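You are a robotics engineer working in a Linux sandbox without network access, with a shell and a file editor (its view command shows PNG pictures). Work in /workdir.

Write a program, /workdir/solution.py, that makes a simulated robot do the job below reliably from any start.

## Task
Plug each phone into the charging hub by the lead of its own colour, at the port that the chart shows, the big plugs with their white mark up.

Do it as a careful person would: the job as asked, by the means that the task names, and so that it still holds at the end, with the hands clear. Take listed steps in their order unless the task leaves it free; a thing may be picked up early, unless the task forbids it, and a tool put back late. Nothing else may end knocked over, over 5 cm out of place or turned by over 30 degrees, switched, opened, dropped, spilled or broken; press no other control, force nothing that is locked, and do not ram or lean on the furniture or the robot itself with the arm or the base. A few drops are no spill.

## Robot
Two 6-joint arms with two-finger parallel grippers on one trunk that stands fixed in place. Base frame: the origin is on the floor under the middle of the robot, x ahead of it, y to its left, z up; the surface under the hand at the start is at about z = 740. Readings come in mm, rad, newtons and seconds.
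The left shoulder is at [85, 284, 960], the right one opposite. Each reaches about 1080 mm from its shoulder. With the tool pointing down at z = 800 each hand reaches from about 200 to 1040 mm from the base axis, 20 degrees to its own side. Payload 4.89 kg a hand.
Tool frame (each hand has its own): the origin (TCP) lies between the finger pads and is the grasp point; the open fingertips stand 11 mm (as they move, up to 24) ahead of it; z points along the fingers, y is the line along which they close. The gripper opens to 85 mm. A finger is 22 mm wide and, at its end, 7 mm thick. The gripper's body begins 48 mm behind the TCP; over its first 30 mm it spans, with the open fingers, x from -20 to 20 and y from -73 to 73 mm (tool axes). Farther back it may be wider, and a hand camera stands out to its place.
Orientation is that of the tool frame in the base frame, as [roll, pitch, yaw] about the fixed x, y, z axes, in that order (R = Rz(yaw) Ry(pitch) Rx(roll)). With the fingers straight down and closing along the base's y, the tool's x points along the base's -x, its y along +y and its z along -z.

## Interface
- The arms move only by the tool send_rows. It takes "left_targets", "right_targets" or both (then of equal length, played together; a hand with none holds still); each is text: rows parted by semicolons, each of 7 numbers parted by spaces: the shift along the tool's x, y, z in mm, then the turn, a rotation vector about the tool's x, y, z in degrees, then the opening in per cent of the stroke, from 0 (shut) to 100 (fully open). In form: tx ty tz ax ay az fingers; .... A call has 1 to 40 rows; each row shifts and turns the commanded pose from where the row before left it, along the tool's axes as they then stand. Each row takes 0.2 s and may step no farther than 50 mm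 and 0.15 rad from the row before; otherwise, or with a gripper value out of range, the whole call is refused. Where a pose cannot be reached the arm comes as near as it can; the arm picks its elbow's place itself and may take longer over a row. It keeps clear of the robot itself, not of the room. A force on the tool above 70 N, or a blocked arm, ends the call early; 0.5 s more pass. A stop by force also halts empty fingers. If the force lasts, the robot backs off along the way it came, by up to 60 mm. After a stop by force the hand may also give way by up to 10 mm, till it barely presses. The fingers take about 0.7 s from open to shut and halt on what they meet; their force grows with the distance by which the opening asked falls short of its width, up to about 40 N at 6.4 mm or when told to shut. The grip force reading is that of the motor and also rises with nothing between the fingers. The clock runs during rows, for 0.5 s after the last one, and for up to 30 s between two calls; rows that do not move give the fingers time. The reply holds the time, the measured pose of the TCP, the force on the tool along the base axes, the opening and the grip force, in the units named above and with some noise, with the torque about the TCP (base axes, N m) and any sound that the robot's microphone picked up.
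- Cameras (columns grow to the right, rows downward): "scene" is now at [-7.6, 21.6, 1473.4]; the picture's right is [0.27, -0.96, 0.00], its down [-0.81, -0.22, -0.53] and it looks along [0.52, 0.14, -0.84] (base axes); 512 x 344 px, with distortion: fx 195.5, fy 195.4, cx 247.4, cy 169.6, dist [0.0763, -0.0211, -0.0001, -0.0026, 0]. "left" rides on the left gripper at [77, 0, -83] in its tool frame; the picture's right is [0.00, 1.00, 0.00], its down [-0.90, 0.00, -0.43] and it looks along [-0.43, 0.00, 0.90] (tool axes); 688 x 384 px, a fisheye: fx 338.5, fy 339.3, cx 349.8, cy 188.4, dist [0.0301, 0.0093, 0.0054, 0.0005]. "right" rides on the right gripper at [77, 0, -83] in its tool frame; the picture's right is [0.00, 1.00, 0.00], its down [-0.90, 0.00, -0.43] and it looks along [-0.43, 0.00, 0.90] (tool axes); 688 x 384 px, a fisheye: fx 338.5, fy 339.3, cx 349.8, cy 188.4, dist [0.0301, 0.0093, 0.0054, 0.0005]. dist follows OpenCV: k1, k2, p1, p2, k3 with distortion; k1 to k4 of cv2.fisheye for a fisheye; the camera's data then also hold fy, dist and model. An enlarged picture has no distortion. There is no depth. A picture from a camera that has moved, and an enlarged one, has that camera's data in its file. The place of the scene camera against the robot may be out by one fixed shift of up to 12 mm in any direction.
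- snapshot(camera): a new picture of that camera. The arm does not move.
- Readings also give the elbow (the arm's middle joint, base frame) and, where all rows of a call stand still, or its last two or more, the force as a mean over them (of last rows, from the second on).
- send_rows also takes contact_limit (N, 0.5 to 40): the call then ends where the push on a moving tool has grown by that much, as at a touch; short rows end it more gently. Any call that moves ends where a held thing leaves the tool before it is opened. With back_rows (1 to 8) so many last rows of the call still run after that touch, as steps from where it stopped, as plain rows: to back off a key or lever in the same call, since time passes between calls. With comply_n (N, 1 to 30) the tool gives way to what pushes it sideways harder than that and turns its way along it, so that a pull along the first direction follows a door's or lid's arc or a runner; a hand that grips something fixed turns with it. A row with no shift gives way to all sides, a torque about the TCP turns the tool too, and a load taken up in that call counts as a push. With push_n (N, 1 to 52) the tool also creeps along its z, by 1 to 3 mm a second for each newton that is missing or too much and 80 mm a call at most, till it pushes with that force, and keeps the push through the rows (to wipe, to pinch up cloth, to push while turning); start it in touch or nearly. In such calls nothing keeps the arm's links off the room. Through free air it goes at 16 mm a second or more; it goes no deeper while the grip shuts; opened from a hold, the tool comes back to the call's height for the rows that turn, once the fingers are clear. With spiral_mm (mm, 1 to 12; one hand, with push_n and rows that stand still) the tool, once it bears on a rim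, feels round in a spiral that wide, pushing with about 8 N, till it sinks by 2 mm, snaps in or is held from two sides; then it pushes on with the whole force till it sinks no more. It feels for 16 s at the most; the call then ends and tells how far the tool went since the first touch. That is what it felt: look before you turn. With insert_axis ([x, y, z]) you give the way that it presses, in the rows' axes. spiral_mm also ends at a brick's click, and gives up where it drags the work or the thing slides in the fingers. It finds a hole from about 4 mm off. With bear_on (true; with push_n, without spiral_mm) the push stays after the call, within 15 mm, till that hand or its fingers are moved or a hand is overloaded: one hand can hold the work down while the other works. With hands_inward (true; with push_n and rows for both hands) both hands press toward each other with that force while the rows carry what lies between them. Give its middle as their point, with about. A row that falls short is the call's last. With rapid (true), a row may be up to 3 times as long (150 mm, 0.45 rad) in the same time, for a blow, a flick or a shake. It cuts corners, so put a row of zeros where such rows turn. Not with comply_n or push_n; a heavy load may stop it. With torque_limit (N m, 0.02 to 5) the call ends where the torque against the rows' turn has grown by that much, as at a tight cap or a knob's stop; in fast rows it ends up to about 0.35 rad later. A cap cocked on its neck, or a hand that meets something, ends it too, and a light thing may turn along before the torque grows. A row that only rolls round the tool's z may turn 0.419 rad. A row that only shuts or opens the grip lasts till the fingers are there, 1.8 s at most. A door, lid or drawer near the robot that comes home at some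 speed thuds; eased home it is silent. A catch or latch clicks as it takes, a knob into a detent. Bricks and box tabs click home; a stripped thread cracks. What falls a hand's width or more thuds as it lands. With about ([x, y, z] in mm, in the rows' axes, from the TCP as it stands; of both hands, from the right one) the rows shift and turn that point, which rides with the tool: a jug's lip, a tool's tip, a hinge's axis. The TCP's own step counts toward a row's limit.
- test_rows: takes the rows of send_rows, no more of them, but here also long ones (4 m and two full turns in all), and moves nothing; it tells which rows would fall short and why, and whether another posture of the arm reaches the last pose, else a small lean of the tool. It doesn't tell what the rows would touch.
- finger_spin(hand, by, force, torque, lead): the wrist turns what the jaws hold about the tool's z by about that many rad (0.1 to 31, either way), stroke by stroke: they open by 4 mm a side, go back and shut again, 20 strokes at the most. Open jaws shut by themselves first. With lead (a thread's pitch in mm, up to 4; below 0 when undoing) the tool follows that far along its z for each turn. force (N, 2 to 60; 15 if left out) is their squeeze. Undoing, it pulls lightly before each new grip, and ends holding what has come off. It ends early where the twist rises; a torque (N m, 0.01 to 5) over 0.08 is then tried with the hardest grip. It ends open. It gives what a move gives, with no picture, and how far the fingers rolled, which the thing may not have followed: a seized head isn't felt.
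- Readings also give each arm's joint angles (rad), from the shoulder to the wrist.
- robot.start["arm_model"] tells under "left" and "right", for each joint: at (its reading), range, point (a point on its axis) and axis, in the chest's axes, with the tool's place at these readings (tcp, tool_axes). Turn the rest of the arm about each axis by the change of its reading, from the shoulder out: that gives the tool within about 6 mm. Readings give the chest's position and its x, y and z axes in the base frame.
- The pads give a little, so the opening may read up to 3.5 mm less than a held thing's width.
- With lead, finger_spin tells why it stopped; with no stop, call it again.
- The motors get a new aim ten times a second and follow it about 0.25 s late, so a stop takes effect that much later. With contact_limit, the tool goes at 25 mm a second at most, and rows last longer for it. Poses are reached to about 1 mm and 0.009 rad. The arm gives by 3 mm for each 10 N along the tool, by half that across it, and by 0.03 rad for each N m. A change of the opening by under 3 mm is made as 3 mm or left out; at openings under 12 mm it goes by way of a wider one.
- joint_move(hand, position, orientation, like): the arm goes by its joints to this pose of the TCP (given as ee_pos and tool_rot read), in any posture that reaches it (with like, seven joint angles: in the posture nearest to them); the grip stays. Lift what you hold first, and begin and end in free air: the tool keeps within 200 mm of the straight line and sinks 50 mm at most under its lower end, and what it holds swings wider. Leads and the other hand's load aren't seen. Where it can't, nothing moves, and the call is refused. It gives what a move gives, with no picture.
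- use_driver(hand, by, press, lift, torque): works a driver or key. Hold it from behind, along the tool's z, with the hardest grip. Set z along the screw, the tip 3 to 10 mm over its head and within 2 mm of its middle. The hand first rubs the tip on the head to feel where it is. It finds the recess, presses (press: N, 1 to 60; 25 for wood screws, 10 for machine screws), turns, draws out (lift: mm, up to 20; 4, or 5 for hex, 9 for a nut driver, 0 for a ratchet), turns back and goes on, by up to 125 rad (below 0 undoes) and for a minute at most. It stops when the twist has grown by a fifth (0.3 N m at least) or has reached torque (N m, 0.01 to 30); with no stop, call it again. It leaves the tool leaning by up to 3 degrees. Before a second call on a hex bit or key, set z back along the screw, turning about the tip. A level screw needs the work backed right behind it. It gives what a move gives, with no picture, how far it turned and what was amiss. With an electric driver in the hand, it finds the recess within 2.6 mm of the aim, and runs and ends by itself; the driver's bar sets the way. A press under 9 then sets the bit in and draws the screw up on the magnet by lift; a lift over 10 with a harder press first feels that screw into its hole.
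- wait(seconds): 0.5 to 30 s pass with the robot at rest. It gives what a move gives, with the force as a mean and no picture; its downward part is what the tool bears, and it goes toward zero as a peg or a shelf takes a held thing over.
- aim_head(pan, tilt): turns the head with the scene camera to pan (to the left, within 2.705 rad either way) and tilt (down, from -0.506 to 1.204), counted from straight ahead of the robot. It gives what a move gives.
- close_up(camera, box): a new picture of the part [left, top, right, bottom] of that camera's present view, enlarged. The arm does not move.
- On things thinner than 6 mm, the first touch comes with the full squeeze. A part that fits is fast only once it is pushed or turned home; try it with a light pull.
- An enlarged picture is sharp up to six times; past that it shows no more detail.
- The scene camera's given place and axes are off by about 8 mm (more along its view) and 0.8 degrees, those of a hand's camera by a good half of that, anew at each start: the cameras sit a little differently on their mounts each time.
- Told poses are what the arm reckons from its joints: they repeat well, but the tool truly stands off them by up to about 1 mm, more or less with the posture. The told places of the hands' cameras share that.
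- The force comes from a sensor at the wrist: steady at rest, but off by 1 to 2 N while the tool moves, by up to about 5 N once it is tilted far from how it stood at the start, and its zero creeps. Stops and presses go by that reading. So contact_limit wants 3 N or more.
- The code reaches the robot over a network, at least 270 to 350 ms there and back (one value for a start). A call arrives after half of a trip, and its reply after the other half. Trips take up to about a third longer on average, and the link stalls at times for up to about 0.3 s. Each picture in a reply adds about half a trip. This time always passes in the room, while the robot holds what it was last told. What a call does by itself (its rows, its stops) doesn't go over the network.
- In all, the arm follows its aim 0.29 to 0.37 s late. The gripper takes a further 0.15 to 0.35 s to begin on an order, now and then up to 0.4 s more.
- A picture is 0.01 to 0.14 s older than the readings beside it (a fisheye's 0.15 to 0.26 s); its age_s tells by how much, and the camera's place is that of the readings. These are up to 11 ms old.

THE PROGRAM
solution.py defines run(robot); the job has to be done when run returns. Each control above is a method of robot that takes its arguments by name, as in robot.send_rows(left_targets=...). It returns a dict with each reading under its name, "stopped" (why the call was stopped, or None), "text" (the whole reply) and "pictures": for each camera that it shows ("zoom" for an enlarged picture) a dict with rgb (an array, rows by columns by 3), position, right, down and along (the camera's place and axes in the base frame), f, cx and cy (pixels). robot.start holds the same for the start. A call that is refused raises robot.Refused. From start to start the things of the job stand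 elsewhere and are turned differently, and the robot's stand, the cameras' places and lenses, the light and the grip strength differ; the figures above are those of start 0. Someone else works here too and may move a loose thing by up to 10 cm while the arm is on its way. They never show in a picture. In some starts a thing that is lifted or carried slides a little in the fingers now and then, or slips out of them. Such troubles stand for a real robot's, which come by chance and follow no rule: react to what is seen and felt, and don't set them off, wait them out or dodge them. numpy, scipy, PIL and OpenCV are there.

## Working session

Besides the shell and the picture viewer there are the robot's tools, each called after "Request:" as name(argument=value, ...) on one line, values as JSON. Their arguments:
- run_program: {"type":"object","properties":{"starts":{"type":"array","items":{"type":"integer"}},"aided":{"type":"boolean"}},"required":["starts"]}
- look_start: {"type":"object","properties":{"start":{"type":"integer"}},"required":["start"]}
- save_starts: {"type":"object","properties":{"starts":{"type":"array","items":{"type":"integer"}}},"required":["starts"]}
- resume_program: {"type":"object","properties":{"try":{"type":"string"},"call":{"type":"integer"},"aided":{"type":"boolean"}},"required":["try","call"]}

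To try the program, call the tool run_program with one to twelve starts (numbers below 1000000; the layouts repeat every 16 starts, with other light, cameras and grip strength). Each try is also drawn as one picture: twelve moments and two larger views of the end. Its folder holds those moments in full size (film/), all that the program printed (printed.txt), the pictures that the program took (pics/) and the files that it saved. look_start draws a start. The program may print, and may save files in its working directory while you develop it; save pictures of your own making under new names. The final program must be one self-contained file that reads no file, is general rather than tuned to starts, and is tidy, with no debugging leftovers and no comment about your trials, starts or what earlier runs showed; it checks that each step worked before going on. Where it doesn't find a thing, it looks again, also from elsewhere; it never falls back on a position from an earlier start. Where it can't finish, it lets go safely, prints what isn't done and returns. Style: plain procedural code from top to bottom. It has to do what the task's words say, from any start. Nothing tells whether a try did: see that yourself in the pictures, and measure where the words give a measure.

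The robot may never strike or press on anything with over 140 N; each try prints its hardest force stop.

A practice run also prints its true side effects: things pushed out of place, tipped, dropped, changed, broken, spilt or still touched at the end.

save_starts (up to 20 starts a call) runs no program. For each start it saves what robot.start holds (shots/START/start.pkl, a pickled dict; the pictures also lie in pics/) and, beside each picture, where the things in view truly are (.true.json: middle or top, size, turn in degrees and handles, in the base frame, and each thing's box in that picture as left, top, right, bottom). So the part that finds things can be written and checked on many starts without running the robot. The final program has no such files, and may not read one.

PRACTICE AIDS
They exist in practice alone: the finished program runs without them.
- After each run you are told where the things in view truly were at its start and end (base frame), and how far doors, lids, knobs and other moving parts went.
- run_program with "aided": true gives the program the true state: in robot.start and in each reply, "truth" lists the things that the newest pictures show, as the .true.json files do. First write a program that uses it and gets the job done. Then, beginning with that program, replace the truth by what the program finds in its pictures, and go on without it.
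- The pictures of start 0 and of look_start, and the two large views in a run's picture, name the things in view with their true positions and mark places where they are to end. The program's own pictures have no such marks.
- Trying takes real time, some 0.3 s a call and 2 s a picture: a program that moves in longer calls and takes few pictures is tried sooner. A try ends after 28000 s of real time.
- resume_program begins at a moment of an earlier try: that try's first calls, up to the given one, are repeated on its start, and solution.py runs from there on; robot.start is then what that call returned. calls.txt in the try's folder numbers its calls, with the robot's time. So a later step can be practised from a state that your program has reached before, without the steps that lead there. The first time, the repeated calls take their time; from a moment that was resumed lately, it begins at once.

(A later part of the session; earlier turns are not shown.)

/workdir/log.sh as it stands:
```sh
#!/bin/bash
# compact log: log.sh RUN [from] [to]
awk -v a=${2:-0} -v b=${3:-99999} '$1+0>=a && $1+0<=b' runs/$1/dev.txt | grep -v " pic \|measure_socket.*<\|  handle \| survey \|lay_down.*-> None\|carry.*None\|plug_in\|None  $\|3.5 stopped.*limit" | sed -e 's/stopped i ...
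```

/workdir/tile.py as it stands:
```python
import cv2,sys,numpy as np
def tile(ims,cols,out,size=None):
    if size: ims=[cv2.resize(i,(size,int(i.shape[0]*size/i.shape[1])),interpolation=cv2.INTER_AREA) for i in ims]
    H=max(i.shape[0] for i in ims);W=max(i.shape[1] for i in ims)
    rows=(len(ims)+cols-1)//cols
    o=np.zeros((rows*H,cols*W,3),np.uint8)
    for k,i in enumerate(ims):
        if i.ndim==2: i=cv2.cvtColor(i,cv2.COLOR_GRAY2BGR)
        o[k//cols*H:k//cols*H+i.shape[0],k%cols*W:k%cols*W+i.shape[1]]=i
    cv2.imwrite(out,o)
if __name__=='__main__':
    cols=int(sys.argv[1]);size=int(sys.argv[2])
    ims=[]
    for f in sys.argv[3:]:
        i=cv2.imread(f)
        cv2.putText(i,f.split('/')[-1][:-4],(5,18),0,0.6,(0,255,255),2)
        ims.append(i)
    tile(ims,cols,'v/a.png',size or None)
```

Request:
run_program(starts=[0,2,9,12,14,15])

```text
start 0: the program ran to its end; ended at 831 s after 400 calls; force stops 0; side effects: ct red lead a on the floor; ct red lead b on the floor; ct orange lead a on the floor; ct orange lead b on the floor; picture: runs/013_start0/film.png
truly, at the start (base frame, mm): red lead middle [412.0, 190.0, 744.0]; big red plug middle [515.0, 245.0, 745.0], turned -83.0 degrees; small red plug middle [528.0, 160.0, 745.0], turned -84.0 degrees; yellow lead middle [488.0, -110.0, 742.0]; big yellow plug middle [607.0, -95.0, 744.0], turned -105.0 degrees; small yellow plug middle [583.0, -182.0, 744.0], turned -105.0 degrees; blue lead middle [418.0, 316.0, 742.0]; big blue plug middle [494.0, 409.0, 744.0], turned -61.0 degrees; small blue plug middle [537.0, 330.0, 744.0], turned -61.0 degrees; orange lead middle [467.0, 189.0, 743.0]; big orange plug middle [584.0, 163.0, 744.0], turned -126.0 degrees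; small orange plug middle [530.0, 89.0, 744.0], turned -123.0 degrees; purple lead middle [355.0, -21.0, 742.0]; big purple plug middle [442.0, 60.0, 744.0], turned -69.0 degrees; small purple plug middle [474.0, -24.0, 744.0], turned -69.0 degrees
truly, at the end (base frame, mm): red lead middle [309.0, 233.0, 2.0]; big red plug middle [301.0, 112.0, 6.0], turned 8.0 degrees; small red plug middle [287.0, 146.0, 9.0], turned -34.0 degrees; yellow lead middle [530.0, 150.0, 766.0]; big yellow plug middle [615.0, 65.0, 772.0], turned -91.0 degrees; small yellow plug middle [617.0, 250.0, 772.0], turned -89.0 degrees; blue lead middle [521.0, 52.0, 755.0]; big blue plug middle [617.0, 172.0, 772.0], turned -90.0 degrees; small blue plug middle [617.0, -50.0, 772.0], turned -91.0 degrees; orange lead middle [239.0, 234.0, 7.0]; big orange plug middle [319.0, 161.0, 7.0], turned 70.0 degrees; small orange plug middle [337.0, 184.0, 5.0], turned 42.0 degrees; purple lead middle [526.0, -100.0, 757.0]; big purple plug middle [617.0, 28.0, 772.0], turned -90.0 degrees; small purple plug middle [617.0, -230.0, 772.0], turned -90.0 degrees; boxed phone middle [485.0, -567.0, 748.0], turned 0.0 degrees
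Chart: red 2, orange 3, yellow 4, blue 1, purple 5
Not plugged in: big red, small red, big orange, small orange
time 830.9 seated 6 tries {} draws 5

start 2: the program ran to its end; ended at 1204 s after 615 calls; force stops 0; side effects: none; picture: runs/013_start2/film.png
truly, at the start (base frame, mm): red lead middle [428.0, 98.0, 742.0]; big red plug middle [545.0, 124.0, 744.0], turned -99.0 degrees; small red plug middle [530.0, 36.0, 744.0], turned -99.0 degrees; yellow lead middle [409.0, -285.0, 743.0]; big yellow plug middle [525.0, -311.0, 745.0], turned -124.0 degrees; small yellow plug middle [474.0, -385.0, 744.0], turned -124.0 degrees; blue lead middle [382.0, 290.0, 742.0]; big blue plug middle [499.0, 264.0, 744.0], turned -125.0 degrees; small blue plug middle [447.0, 190.0, 744.0], turned -125.0 degrees; orange lead middle [382.0, -113.0, 742.0]; big orange plug middle [444.0, -11.0, 744.0], turned -53.0 degrees; small orange plug middle [498.0, -83.0, 744.0], turned -53.0 degrees; purple lead middle [420.0, -258.0, 744.0]; big purple plug middle [506.0, -177.0, 744.0], turned -70.0 degrees; small purple plug middle [541.0, -261.0, 744.0], turned -69.0 degrees
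truly, at the end (base frame, mm): red lead middle [475.0, 139.0, 765.0]; big red plug middle [566.0, 38.0, 772.0], turned -95.0 degrees; small red plug middle [566.0, 240.0, 772.0], turned -89.0 degrees; yellow lead middle [480.0, 55.0, 760.0]; big yellow plug middle [567.0, -36.0, 772.0], turned -90.0 degrees; small yellow plug middle [567.0, 150.0, 772.0], turned -88.0 degrees; blue lead middle [467.0, -32.0, 757.0]; big blue plug middle [567.0, 72.0, 772.0], turned -90.0 degrees; small blue plug middle [565.0, -148.0, 772.0], turned -98.0 degrees; orange lead middle [472.0, -119.0, 755.0]; big orange plug middle [567.0, 0.0, 772.0], turned -90.0 degrees; small orange plug middle [567.0, -240.0, 772.0], turned -91.0 degrees; purple lead middle [372.0, -337.0, 745.0]; big purple plug middle [262.0, -321.0, 621.0], turned 12.0 degrees; small purple plug middle [567.0, -330.0, 772.0], turned -90.0 degrees; boxed phone middle [435.0, -667.0, 748.0], turned 0.0 degrees
Chart: red 2, orange 3, yellow 4, blue 1, purple 5
Not plugged in: big purple
time 1204.0 seated 9 tries {'red.s': 3} draws 7

start 9: the program ran to its end; ended at 943 s after 470 calls; force stops 0; side effects: none; picture: runs/013_start9/film.png
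truly, at the start (base frame, mm): red lead middle [292.0, 158.0, 742.0]; big red plug middle [409.0, 185.0, 744.0], turned -99.0 degrees; small red plug middle [394.0, 96.0, 744.0], turned -99.0 degrees; yellow lead middle [306.0, -171.0, 744.0]; big yellow plug middle [416.0, -141.0, 744.0], turned -103.0 degrees; small yellow plug middle [413.0, -236.0, 744.0], turned -101.0 degrees; blue lead middle [381.0, 307.0, 742.0]; big blue plug middle [479.0, 376.0, 744.0], turned -77.0 degrees; small blue plug middle [498.0, 288.0, 744.0], turned -77.0 degrees; orange lead middle [370.0, 115.0, 743.0]; big orange plug middle [486.0, 146.0, 744.0], turned -97.0 degrees; small orange plug middle [475.0, 57.0, 744.0], turned -97.0 degrees; purple lead middle [271.0, -76.0, 742.0]; big purple plug middle [387.0, -71.0, 744.0], turned -110.0 degrees; small purple plug middle [359.0, -164.0, 744.0], turned -112.0 degrees
truly, at the end (base frame, mm): red lead middle [430.0, 196.0, 771.0]; big red plug middle [517.0, 86.0, 772.0], turned -90.0 degrees; small red plug middle [517.0, 290.0, 772.0], turned -90.0 degrees; yellow lead middle [424.0, 103.0, 774.0]; big yellow plug middle [517.0, 14.0, 772.0], turned -90.0 degrees; small yellow plug middle [517.0, 200.0, 772.0], turned -90.0 degrees; blue lead middle [419.0, 12.0, 755.0]; big blue plug middle [517.0, 122.0, 772.0], turned -90.0 degrees; small blue plug middle [517.0, -100.0, 772.0], turned -91.0 degrees; orange lead middle [422.0, -71.0, 755.0]; big orange plug middle [517.0, 50.0, 772.0], turned -89.0 degrees; small orange plug middle [517.0, -190.0, 772.0], turned -91.0 degrees; purple lead middle [425.0, -150.0, 758.0]; big purple plug middle [517.0, -22.0, 771.0], turned -90.0 degrees; small purple plug middle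 [517.0, -280.0, 772.0], turned -91.0 degrees; boxed phone middle [385.0, -617.0, 748.0], turned 0.0 degrees
Chart: red 2, orange 3, yellow 4, blue 1, purple 5
All ten plugs are in.
time 942.7 seated 10 tries {} draws 3

start 12: the program ran to its end; ended at 1366 s after 716 calls; force stops 0; side effects: none; picture: runs/013_start12/film.png
truly, at the start (base frame, mm): red lead middle [426.0, 220.0, 743.0]; big red plug middle [548.0, 224.0, 744.0], turned -115.0 degrees; small red plug middle [510.0, 143.0, 744.0], turned -115.0 degrees; yellow lead middle [346.0, -105.0, 742.0]; big yellow plug middle [465.0, -97.0, 744.0], turned -108.0 degrees; small yellow plug middle [436.0, -182.0, 744.0], turned -108.0 degrees; blue lead middle [341.0, 221.0, 742.0]; big blue plug middle [440.0, 288.0, 744.0], turned -78.0 degrees; small blue plug middle [458.0, 200.0, 744.0], turned -78.0 degrees; orange lead middle [400.0, 47.0, 742.0]; big orange plug middle [513.0, 83.0, 744.0], turned -95.0 degrees; small orange plug middle [506.0, -7.0, 744.0], turned -95.0 degrees; purple lead middle [401.0, 32.0, 742.0]; big purple plug middle [520.0, 37.0, 744.0], turned -109.0 degrees; small purple plug middle [490.0, -48.0, 744.0], turned -110.0 degrees
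truly, at the end (base frame, mm): red lead middle [475.0, 239.0, 771.0]; big red plug middle [567.0, 136.0, 772.0], turned -90.0 degrees; small red plug middle [567.0, 340.0, 772.0], turned -90.0 degrees; yellow lead middle [474.0, 154.0, 771.0]; big yellow plug middle [567.0, 64.0, 772.0], turned -91.0 degrees; small yellow plug middle [566.0, 250.0, 773.0], turned -89.0 degrees; blue lead middle [278.0, 80.0, 648.0]; big blue plug middle [277.0, 83.0, 455.0], turned -4.0 degrees; small blue plug middle [399.0, 67.0, 748.0], turned -8.0 degrees; orange lead middle [472.0, -19.0, 756.0]; big orange plug middle [567.0, 100.0, 772.0], turned -90.0 degrees; small orange plug middle [567.0, -140.0, 772.0], turned -91.0 degrees; purple lead middle [476.0, -101.0, 756.0]; big purple plug middle [567.0, 28.0, 772.0], turned -89.0 degrees; small purple plug middle [567.0, -230.0, 772.0], turned -91.0 degrees; boxed phone middle [435.0, -567.0, 748.0], turned 0.0 degrees
Chart: red 2, orange 3, yellow 4, blue 1, purple 5
Not plugged in: big blue, small blue
time 1365.7 seated 8 tries {'yel.b': 2, 'blu.s': 9} draws 5

start 14: the program ran to its end; ended at 957 s after 469 calls; force stops 0; side effects: none; picture: runs/013_start14/film.png
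truly, at the start (base frame, mm): red lead middle [317.0, 214.0, 742.0]; big red plug middle [434.0, 187.0, 744.0], turned -125.0 degrees; small red plug middle [382.0, 113.0, 744.0], turned -125.0 degrees; yellow lead middle [371.0, -309.0, 742.0]; big yellow plug middle [488.0, -282.0, 744.0], turned -99.0 degrees; small yellow plug middle [474.0, -370.0, 744.0], turned -99.0 degrees; blue lead middle [319.0, 305.0, 744.0]; big blue plug middle [438.0, 330.0, 744.0], turned -96.0 degrees; small blue plug middle [419.0, 257.0, 744.0], turned -92.0 degrees; orange lead middle [361.0, 59.0, 742.0]; big orange plug middle [484.0, 61.0, 744.0], turned -116.0 degrees; small orange plug middle [445.0, -20.0, 744.0], turned -116.0 degrees; purple lead middle [317.0, -144.0, 742.0]; big purple plug middle [429.0, -102.0, 744.0], turned -91.0 degrees; small purple plug middle [427.0, -192.0, 744.0], turned -91.0 degrees; cable packet middle [535.0, -622.0, 750.0], turned -2.0 degrees
truly, at the end (base frame, mm): red lead middle [425.0, 185.0, 770.0]; big red plug middle [517.0, 86.0, 772.0], turned -90.0 degrees; small red plug middle [517.0, 290.0, 772.0], turned -90.0 degrees; yellow lead middle [423.0, 103.0, 774.0]; big yellow plug middle [517.0, 14.0, 772.0], turned -90.0 degrees; small yellow plug middle [517.0, 200.0, 772.0], turned -89.0 degrees; blue lead middle [419.0, 12.0, 755.0]; big blue plug middle [517.0, 122.0, 772.0], turned -90.0 degrees; small blue plug middle [517.0, -99.0, 772.0], turned -91.0 degrees; orange lead middle [422.0, -74.0, 756.0]; big orange plug middle [517.0, 50.0, 772.0], turned -90.0 degrees; small orange plug middle [517.0, -190.0, 772.0], turned -91.0 degrees; purple lead middle [425.0, -150.0, 759.0]; big purple plug middle [517.0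, -22.0, 772.0], turned -90.0 degrees; small purple plug middle [517.0, -280.0, 772.0], turned -90.0 degrees; boxed phone middle [385.0, -617.0, 748.0], turned 0.0 degrees
Chart: red 2, orange 3, yellow 4, blue 1, purple 5
All ten plugs are in.
time 957.2 seated 10 tries {'red.s': 2, 'pur.b': 2} draws 1

start 15: the program ran to its end; ended at 1317 s after 665 calls; force stops 0; side effects: none; picture: runs/013_start15/film.png
truly, at the start (base frame, mm): red lead middle [285.0, 12.0, 742.0]; big red plug middle [378.0, 88.0, 744.0], turned -73.0 degrees; small red plug middle [404.0, 2.0, 744.0], turned -73.0 degrees; yellow lead middle [390.0, -308.0, 742.0]; big yellow plug middle [481.0, -230.0, 744.0], turned -71.0 degrees; small yellow plug middle [509.0, -315.0, 744.0], turned -71.0 degrees; blue lead middle [364.0, 234.0, 742.0]; big blue plug middle [432.0, 332.0, 744.0], turned -57.0 degrees; small blue plug middle [481.0, 256.0, 744.0], turned -57.0 degrees; orange lead middle [337.0, 122.0, 744.0]; big orange plug middle [449.0, 165.0, 744.0], turned -93.0 degrees; small orange plug middle [444.0, 75.0, 744.0], turned -93.0 degrees; purple lead middle [386.0, -97.0, 742.0]; big purple plug middle [503.0, -71.0, 744.0], turned -100.0 degrees; small purple plug middle [487.0, -160.0, 744.0], turned -100.0 degrees
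truly, at the end (base frame, mm): red lead middle [425.0, 186.0, 770.0]; big red plug middle [517.0, 86.0, 772.0], turned -90.0 degrees; small red plug middle [517.0, 290.0, 772.0], turned -90.0 degrees; yellow lead middle [454.0, 76.0, 769.0]; big yellow plug middle [517.0, 14.0, 772.0], turned -91.0 degrees; small yellow plug middle [516.0, 200.0, 772.0], turned 92.0 degrees; blue lead middle [429.0, 27.0, 759.0]; big blue plug middle [517.0, 122.0, 772.0], turned -90.0 degrees; small blue plug middle [517.0, -100.0, 772.0], turned -91.0 degrees; orange lead middle [443.0, -38.0, 763.0]; big orange plug middle [517.0, 50.0, 772.0], turned -90.0 degrees; small orange plug middle [517.0, -189.0, 772.0], turned -92.0 degrees; purple lead middle [445.0, -121.0, 768.0]; big purple plug middle [516.0, -21.0, 771.0], turned -92.0 degrees; small purple plug middle [517.0, -279.0, 772.0], turned -92.0 degrees; boxed phone middle [385.0, -617.0, 748.0], turned 0.0 degrees
Chart: red 2, orange 3, yellow 4, blue 1, purple 5
All ten plugs are in.
time 1317.2 seated 10 tries {'pur.s': 2, 'yel.s': 4, 'red.s': 2} draws 5
```

```bash
cd /workdir && python3 tile.py 3 640 runs/013_start0/map_0[0-8].png && ./log.sh 013_start0 0 420 | grep -v "^ *[0-9.]* *mv\|held_pose\|push_home" | head -60; grep survey runs/013_start0/dev.txt | head -8 | cut -c1-250
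```

```text
 28.5 calibrated left [8.35, 2.23, 0.74, -0.09, -0.17, -0.03] [629.7 100.1 738.2] -0.06
 54.4 calibrated right [-0.71, 2.98, -2.53, 0.31, 0.07, 0.37] [630 100.5 740] -0.37
 79.8 plan oybrp rb:o19,y13/54[26] rs:o32,y26,b14/54 ob:r59,y35,b12/54[33] os:r63,y30,b22/54[28] yb:o42,p40/54 ys:p34/54 bs:r31/54 ps:o8/54
 79.8 >> handle ((red big) <[-188.6 137 4.5] [2.4 -0 0]> 12.00 -inf)
 96.9 inspect (left red) -> (big <[-115.9 143.9 3.9] [6.7 -1.9 -0.1]> )
 96.9 hold -> {pose:<[-113.9 144.2 3.8] [6.7 -1.9 -0]>, op:24.01, width:17.00, turn:0, back:-2, ready:False, cost:0.00, back_out:0.00}
 111.0 grip L -> <[1.6 -0 20.9] [0 -0 0]>
 111.0 >> lay_down (left (red big) <[1.6 -0 20.9] [0 -0 0]> <[-188.6 137 4.5] [2.4 -0 0]> 0.00 12.00)
 129.8 plan oybrp rb:o9/49[13] rs:o32,y25,b13/54 ob:r57,y30,b7/54[34] os:r63,y29,b22/54[28] ys:p34/54 yb:o42,p40/54 bs:r30/54 ps:o8/54
 129.8 >> handle ((red big) <[-275.8 123.2 4.5] [14.8 -0 0]> 12.00 -inf)
 142.3 inspect (left red) -> (big <[-188.2 136.6 7.2] [5.5 4.7 13.7]> )
 142.3 hold -> {pose:<[-190.2 136.3 7] [5.5 4.7 12]>, op:24.14, width:17.00, turn:0, back:2.00, ready:True, cost:0.00, back_out:17.50}
 157.3 grip L -> <[-2.4 0 20.7] [0 -0 0]>
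 157.3 >> lay_down (left (red big) <[-2.4 0 20.7] [0 -0 0]> <[-275.8 123.2 4.5] [14.8 -0 0]> 0.00 12.00)
 176.7 plan brypo rs:o30,y14/54 rb:o12/36 ob:r15,y14/54[40] os:y17,b11/54[23] ys:p34/54 yb:o41,p40/54 bs:r30/54 ps:o8/54
 176.7 >> handle ((orange small) <[-265.8 43.2 4.5] [-11.6 -0 0]> 12.00 -inf)
 188.7 inspect (left orange) -> (small <[-136.9 11.2 3] [-19.4 -0.1 -0]> )
 188.7 hold -> {pose:<[-139.2 12.1 3] [-19.4 -0.1 0]>, op:20.00, width:13.00, turn:0, back:2.50, ready:True, cost:0.00, back_out:0.00}
 203.4 grip L -> <[-2.5 0 21.3] [0 -0 0]>
 203.4 >> lay_down (left (orange small) <[-2.5 0 21.3] [0 -0 0]> <[-265.8 43.2 4.5] [-11.6 -0 0]> 0.00 12.00)
 220.9 heard ['heard: thud, thud, thud']
 224.2 plan ybpo ob:r13,y14/54 ys:p33/54 yb:o42,p40/54 bs:r30/54 ps:o8/54
 224.2 >> handle ((orange big) <[-199.1 98.2 4.5] [-20.1 -0 0]> 12.00 -inf)
 236.0 inspect (left orange) -> (big <[-146.2 79.7 7.6] [-18.8 -0.1 89.8]> )
 236.0 hold -> {pose:<[-148.1 80.4 7.6] [-18.8 -0.1 0]>, op:16.14, width:9.10, turn:90.00, back:2.00, ready:False, cost:0.00, back_out:0.00}
 250.8 grip L -> <[-1.9 -0 17.3] [180 -0 -90]>
 250.8 >> lay_down (left (orange big) <[-1.9 -0 17.3] [180 -0 -90]> <[-199.1 98.2 4.5] [-20.1 -0 0]> 0.00 12.00)
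 270.6 plan ybpo ys:p33/54 yb:o41,p40/54 bs:r30/54 ps:o8/54
 270.6 >> handle ((yellow big))
 294.0 inspect (right yellow) -> (big <[-21.3 -195.4 5] [-15.5 0 0.1]> )
 294.0 hold -> {pose:<[-25.7 -194.2 5] [-15.5 0 -0]>, op:24.01, width:17.00, turn:0, back:4.50, ready:True, cost:0.00, back_out:0.00}
 308.8 grip R -> <[-3.9 -0 19.9] [0 0 0]>
 336.8 is_seated R -> True
 340.6 plan ybpo ys:p60/54 bs:r31/54 ps:o8,p16/54[7]
 340.6 >> handle ((yellow small))
 360.4 inspect (right yellow) -> (small <[-41.9 -281.5 4.1] [-41.3 -0.3 0.3]> )
 360.4 hold -> {pose:<[-43.8 -279.8 4.1] [-41.3 -0.3 -0]>, op:20.02, width:13.00, turn:0, back:2.50, ready:True, cost:0.00, back_out:0.00}
 375.1 grip R -> <[-3.3 -0 20.7] [0 -0 0]>
 416.9 is_seated R -> True
  79.8 survey 0 red.b[-112  145   10] red.s[-99  60  10] ora.b[-44  61 -40] ora.s[-98 -12 -30] yel.b[ -22 -198  -20] yel.s[ -45 -285  -20] blu.s[-92 229  30] blu.b[-135  308   30] pur.b[-186  -41   20] pur.s[-154 -125   20]
 129.8 survey 1 red.b[-188  138   10] red.s[-103   59    0] ora.b[-68  72 -30] ora.s[-99 -12 -30] yel.s[ -45 -283  -20] yel.b[ -22 -196  -20] blu.s[-94 229  30] blu.b[-137  308   30] pur.b[-187  -41   20] pur.s[-155 -125   20]
 176.7 survey 2 red.s[-148   72   20] red.b[-295  138   90] ora.b[-139   95  -10] ora.s[-137   11  -20] yel.s[ -44 -283  -20] yel.b[ -23 -196  -20] blu.s[-93 230  30] blu.b[-138  308   30] pur.b[-187  -41   20] pur.s[-155 -125   20]
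 224.2 survey 3 ora.b[-145   80  -20] yel.s[ -47 -280  -10] yel.b[ -22 -196  -20] blu.s[-93 230  30] blu.b[-139  307   30] pur.b[-187  -41   20] pur.s[-155 -124   20]
 270.6 survey 4 ora.b[-202   92  -20] yel.s[ -46 -283  -20] yel.b[ -23 -196  -20] blu.b[-139  307   30] blu.s[-94 229  30] pur.b[-189  -42   20] pur.s[-155 -124   20]
 340.6 survey 5 ora.b[-199   92  -20] yel.s[ -44 -283  -40] blu.s[-91 229  30] blu.b[-135  307   30] pur.b[-188  -42   20] pur.s[-154 -125   20]
 421.0 survey 6 ora.b[-199   92  -20] blu.s[-92 229  30] blu.b[-135  307   30] pur.b[-187  -42   20] pur.s[-154 -125   20]
 495.7 survey 7 ora.b[-199   92  -20] blu.b[-119  179   80] pur.b[-188  -42   20] pur.s[-154 -125   20]
```

View /workdir/v/a.png

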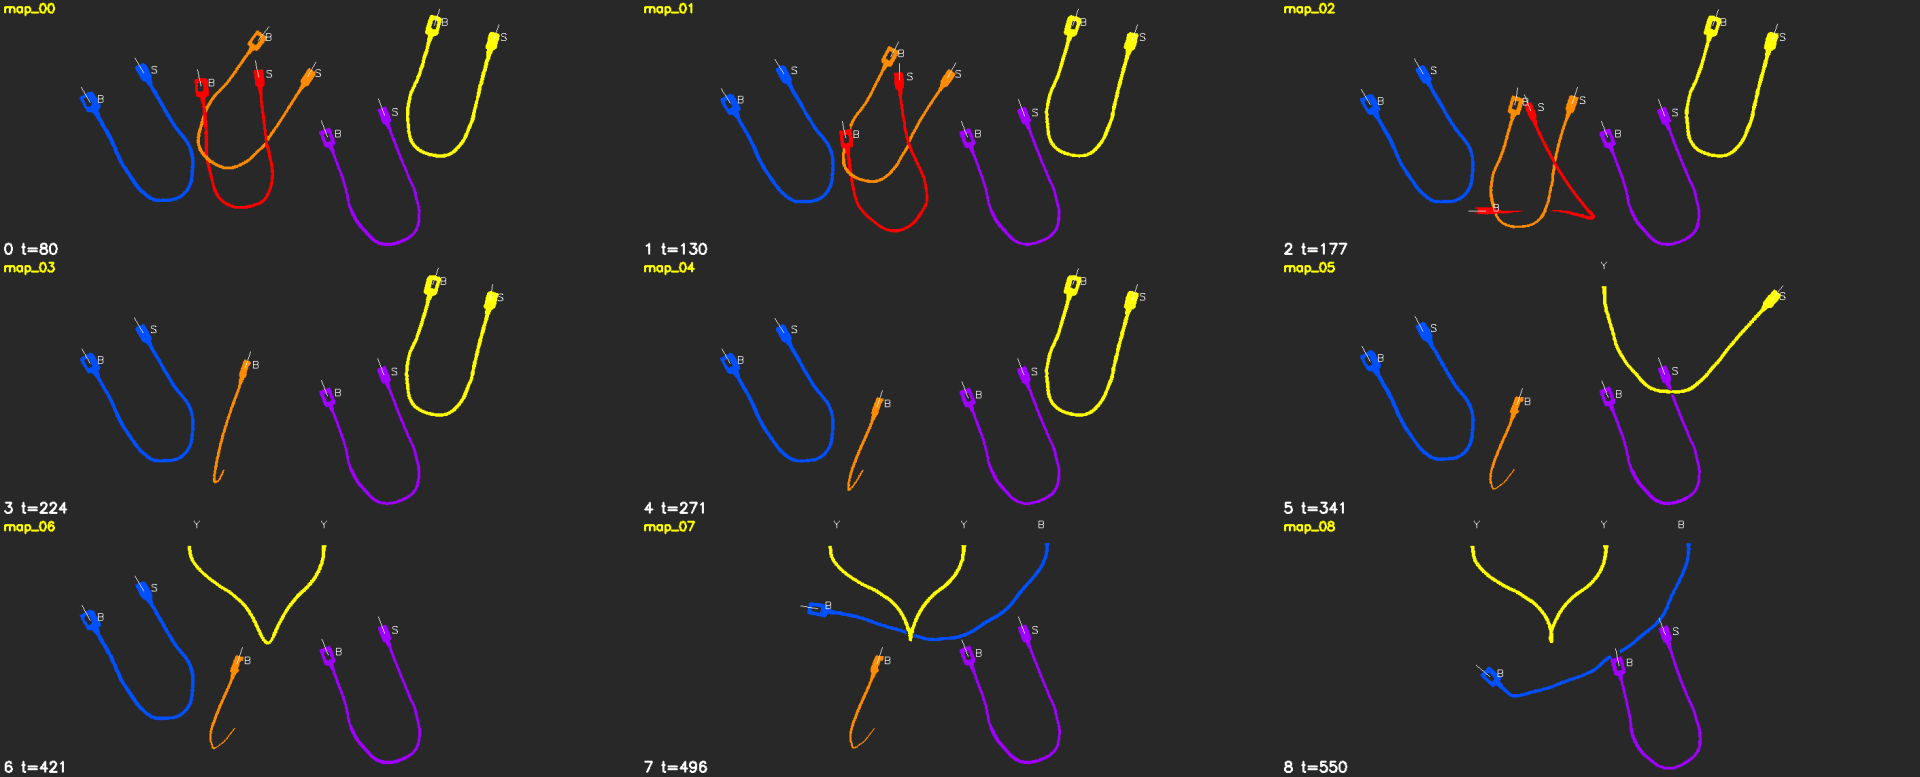

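View /workdir/runs/013_start0/film.png

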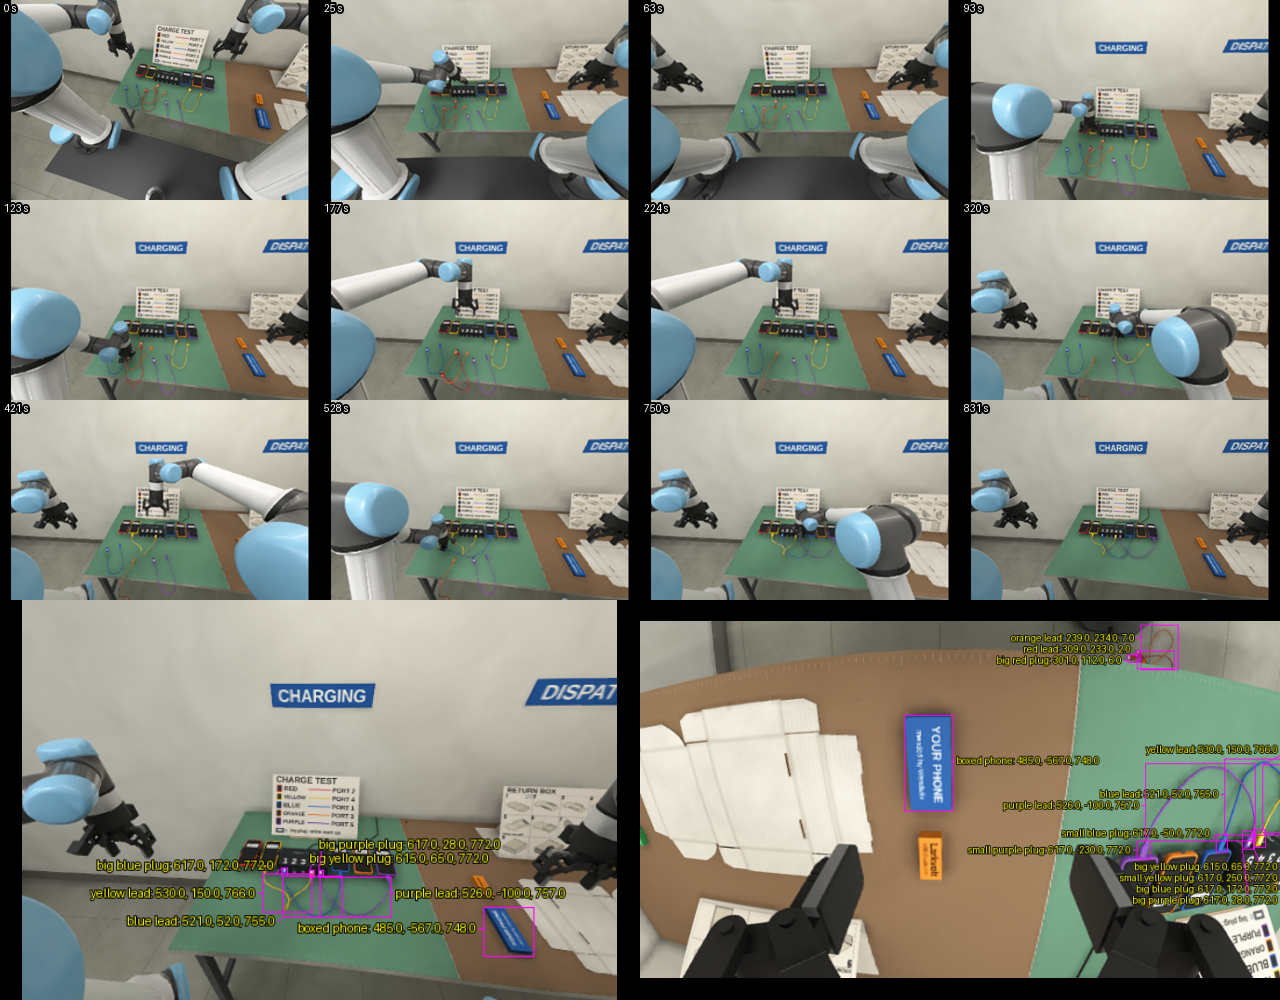

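```bash
cd /workdir && python3 tile.py 4 480 runs/013_start2/map_*.png && cp v/a.png v/b.png && python3 tile.py 4 480 runs/013_start12/map_*.png && cp v/a.png v/c.png;  python3 tile.py 4 480 runs/013_start15/map_*.png && cp v/a.png v/d.png; grep -h "plan\|>> handle" runs/013_start2/dev.txt | cut -c1-150
```

```text
  74.4 plan roybp rb:y31/54 rs:y39,b28/54 ob:y7,b17/52 os:b22,p30/54 yb:p38/54[43] bs:r12/52 pb:o23,y43/54
  74.4 >> handle ((blue small) <[-172.3  215.5    4.5] [-33.  -0.   0.]> 12.00 -inf)
 121.7 plan roypb rb:y31/54 rs:y39,b28/54 ob:y6,b17/52 os:b22,p30/54 yb:p38/54[43] pb:o23,y42/54
 121.7 >> handle ((red small) <[-140.  -70.    4.] [-36.  -0.   0.]>)
 170.6 plan roypb rb:y37/54 rs:o19,b17/54 ob:y7,b17/53[12] os:b22,p30/54 yb:p38/54[43] pb:o23,y42/54
 170.6 >> handle ((red big))
 232.1 plan ryopb rs:o20,b19/54 ob:o20,y7,b17/52[11] os:b22,p30/54 yb:p38/54[43] pb:o23,y42/54
 232.1 >> handle ((red small))
 305.3 plan oypb ob:y7,b17/52 os:b22,p30/54 yb:p38/54[43] pb:o23,y42/54
 305.3 >> handle ((purple big) <[-265.8 -274.7    4.5] [12.6 -0.   0. ]> 12.00 -inf)
 355.4 plan opyb ob:y7,b17/52 os:b22,p30/54 yb:p37/54 ps:y47/54[15]
 355.4 >> handle ((orange small))
 420.2 plan oybp ob:y6,b22/52 yb:p37/54
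 420.2 >> handle ((orange big))
 482.6 plan pyb yb:p37/54 ps:y46/54[15]
 482.6 >> handle ((yellow big) <[-178.  -231.9    4.5] [-16.2  -0.    0. ]> 12.00 -inf)
 533.3 plan pyb ps:y47/54
 533.3 >> handle ((purple small))
 594.8 plan yb ys:y28,p63/29[19] yb:p58/35
 594.8 >> handle ((yellow small) <[-212.1 -344.5    4.5] [-8.7 -0.   0. ]> 12.00 91)
 640.1 plan yb ys:p30/23
 640.1 >> handle ((yellow big))
 707.0 plan yb 
 707.0 >> handle ((yellow small))
 788.2 plan b 
 788.2 >> handle ((blue small))
 858.7 plan b bb:r43,b47/54[38]
 858.7 >> handle ((blue big) <[-210.9   96.1    4.5] [ 1. -0.  0.]> 12.00 167)
 947.5 plan rb rs:b52/54 bb:r19,b21/53[10, 12, 9]
 947.5 >> handle ((blue big) <[-184.1   65.6    4.5] [41.5 -0.   0. ]> 12.00 63)
 974.7 plan rb rs:b53/54 bb:r19,b20/53[11]
 974.7 >> handle ((blue big) <[-182.2   67.4    4.5] [46.5 -0.   0. ]> 12.00 59)
1017.6 plan rb 
1017.6 >> handle ((red small))
1071.7 plan b 
1071.7 >> handle ((blue big))
```

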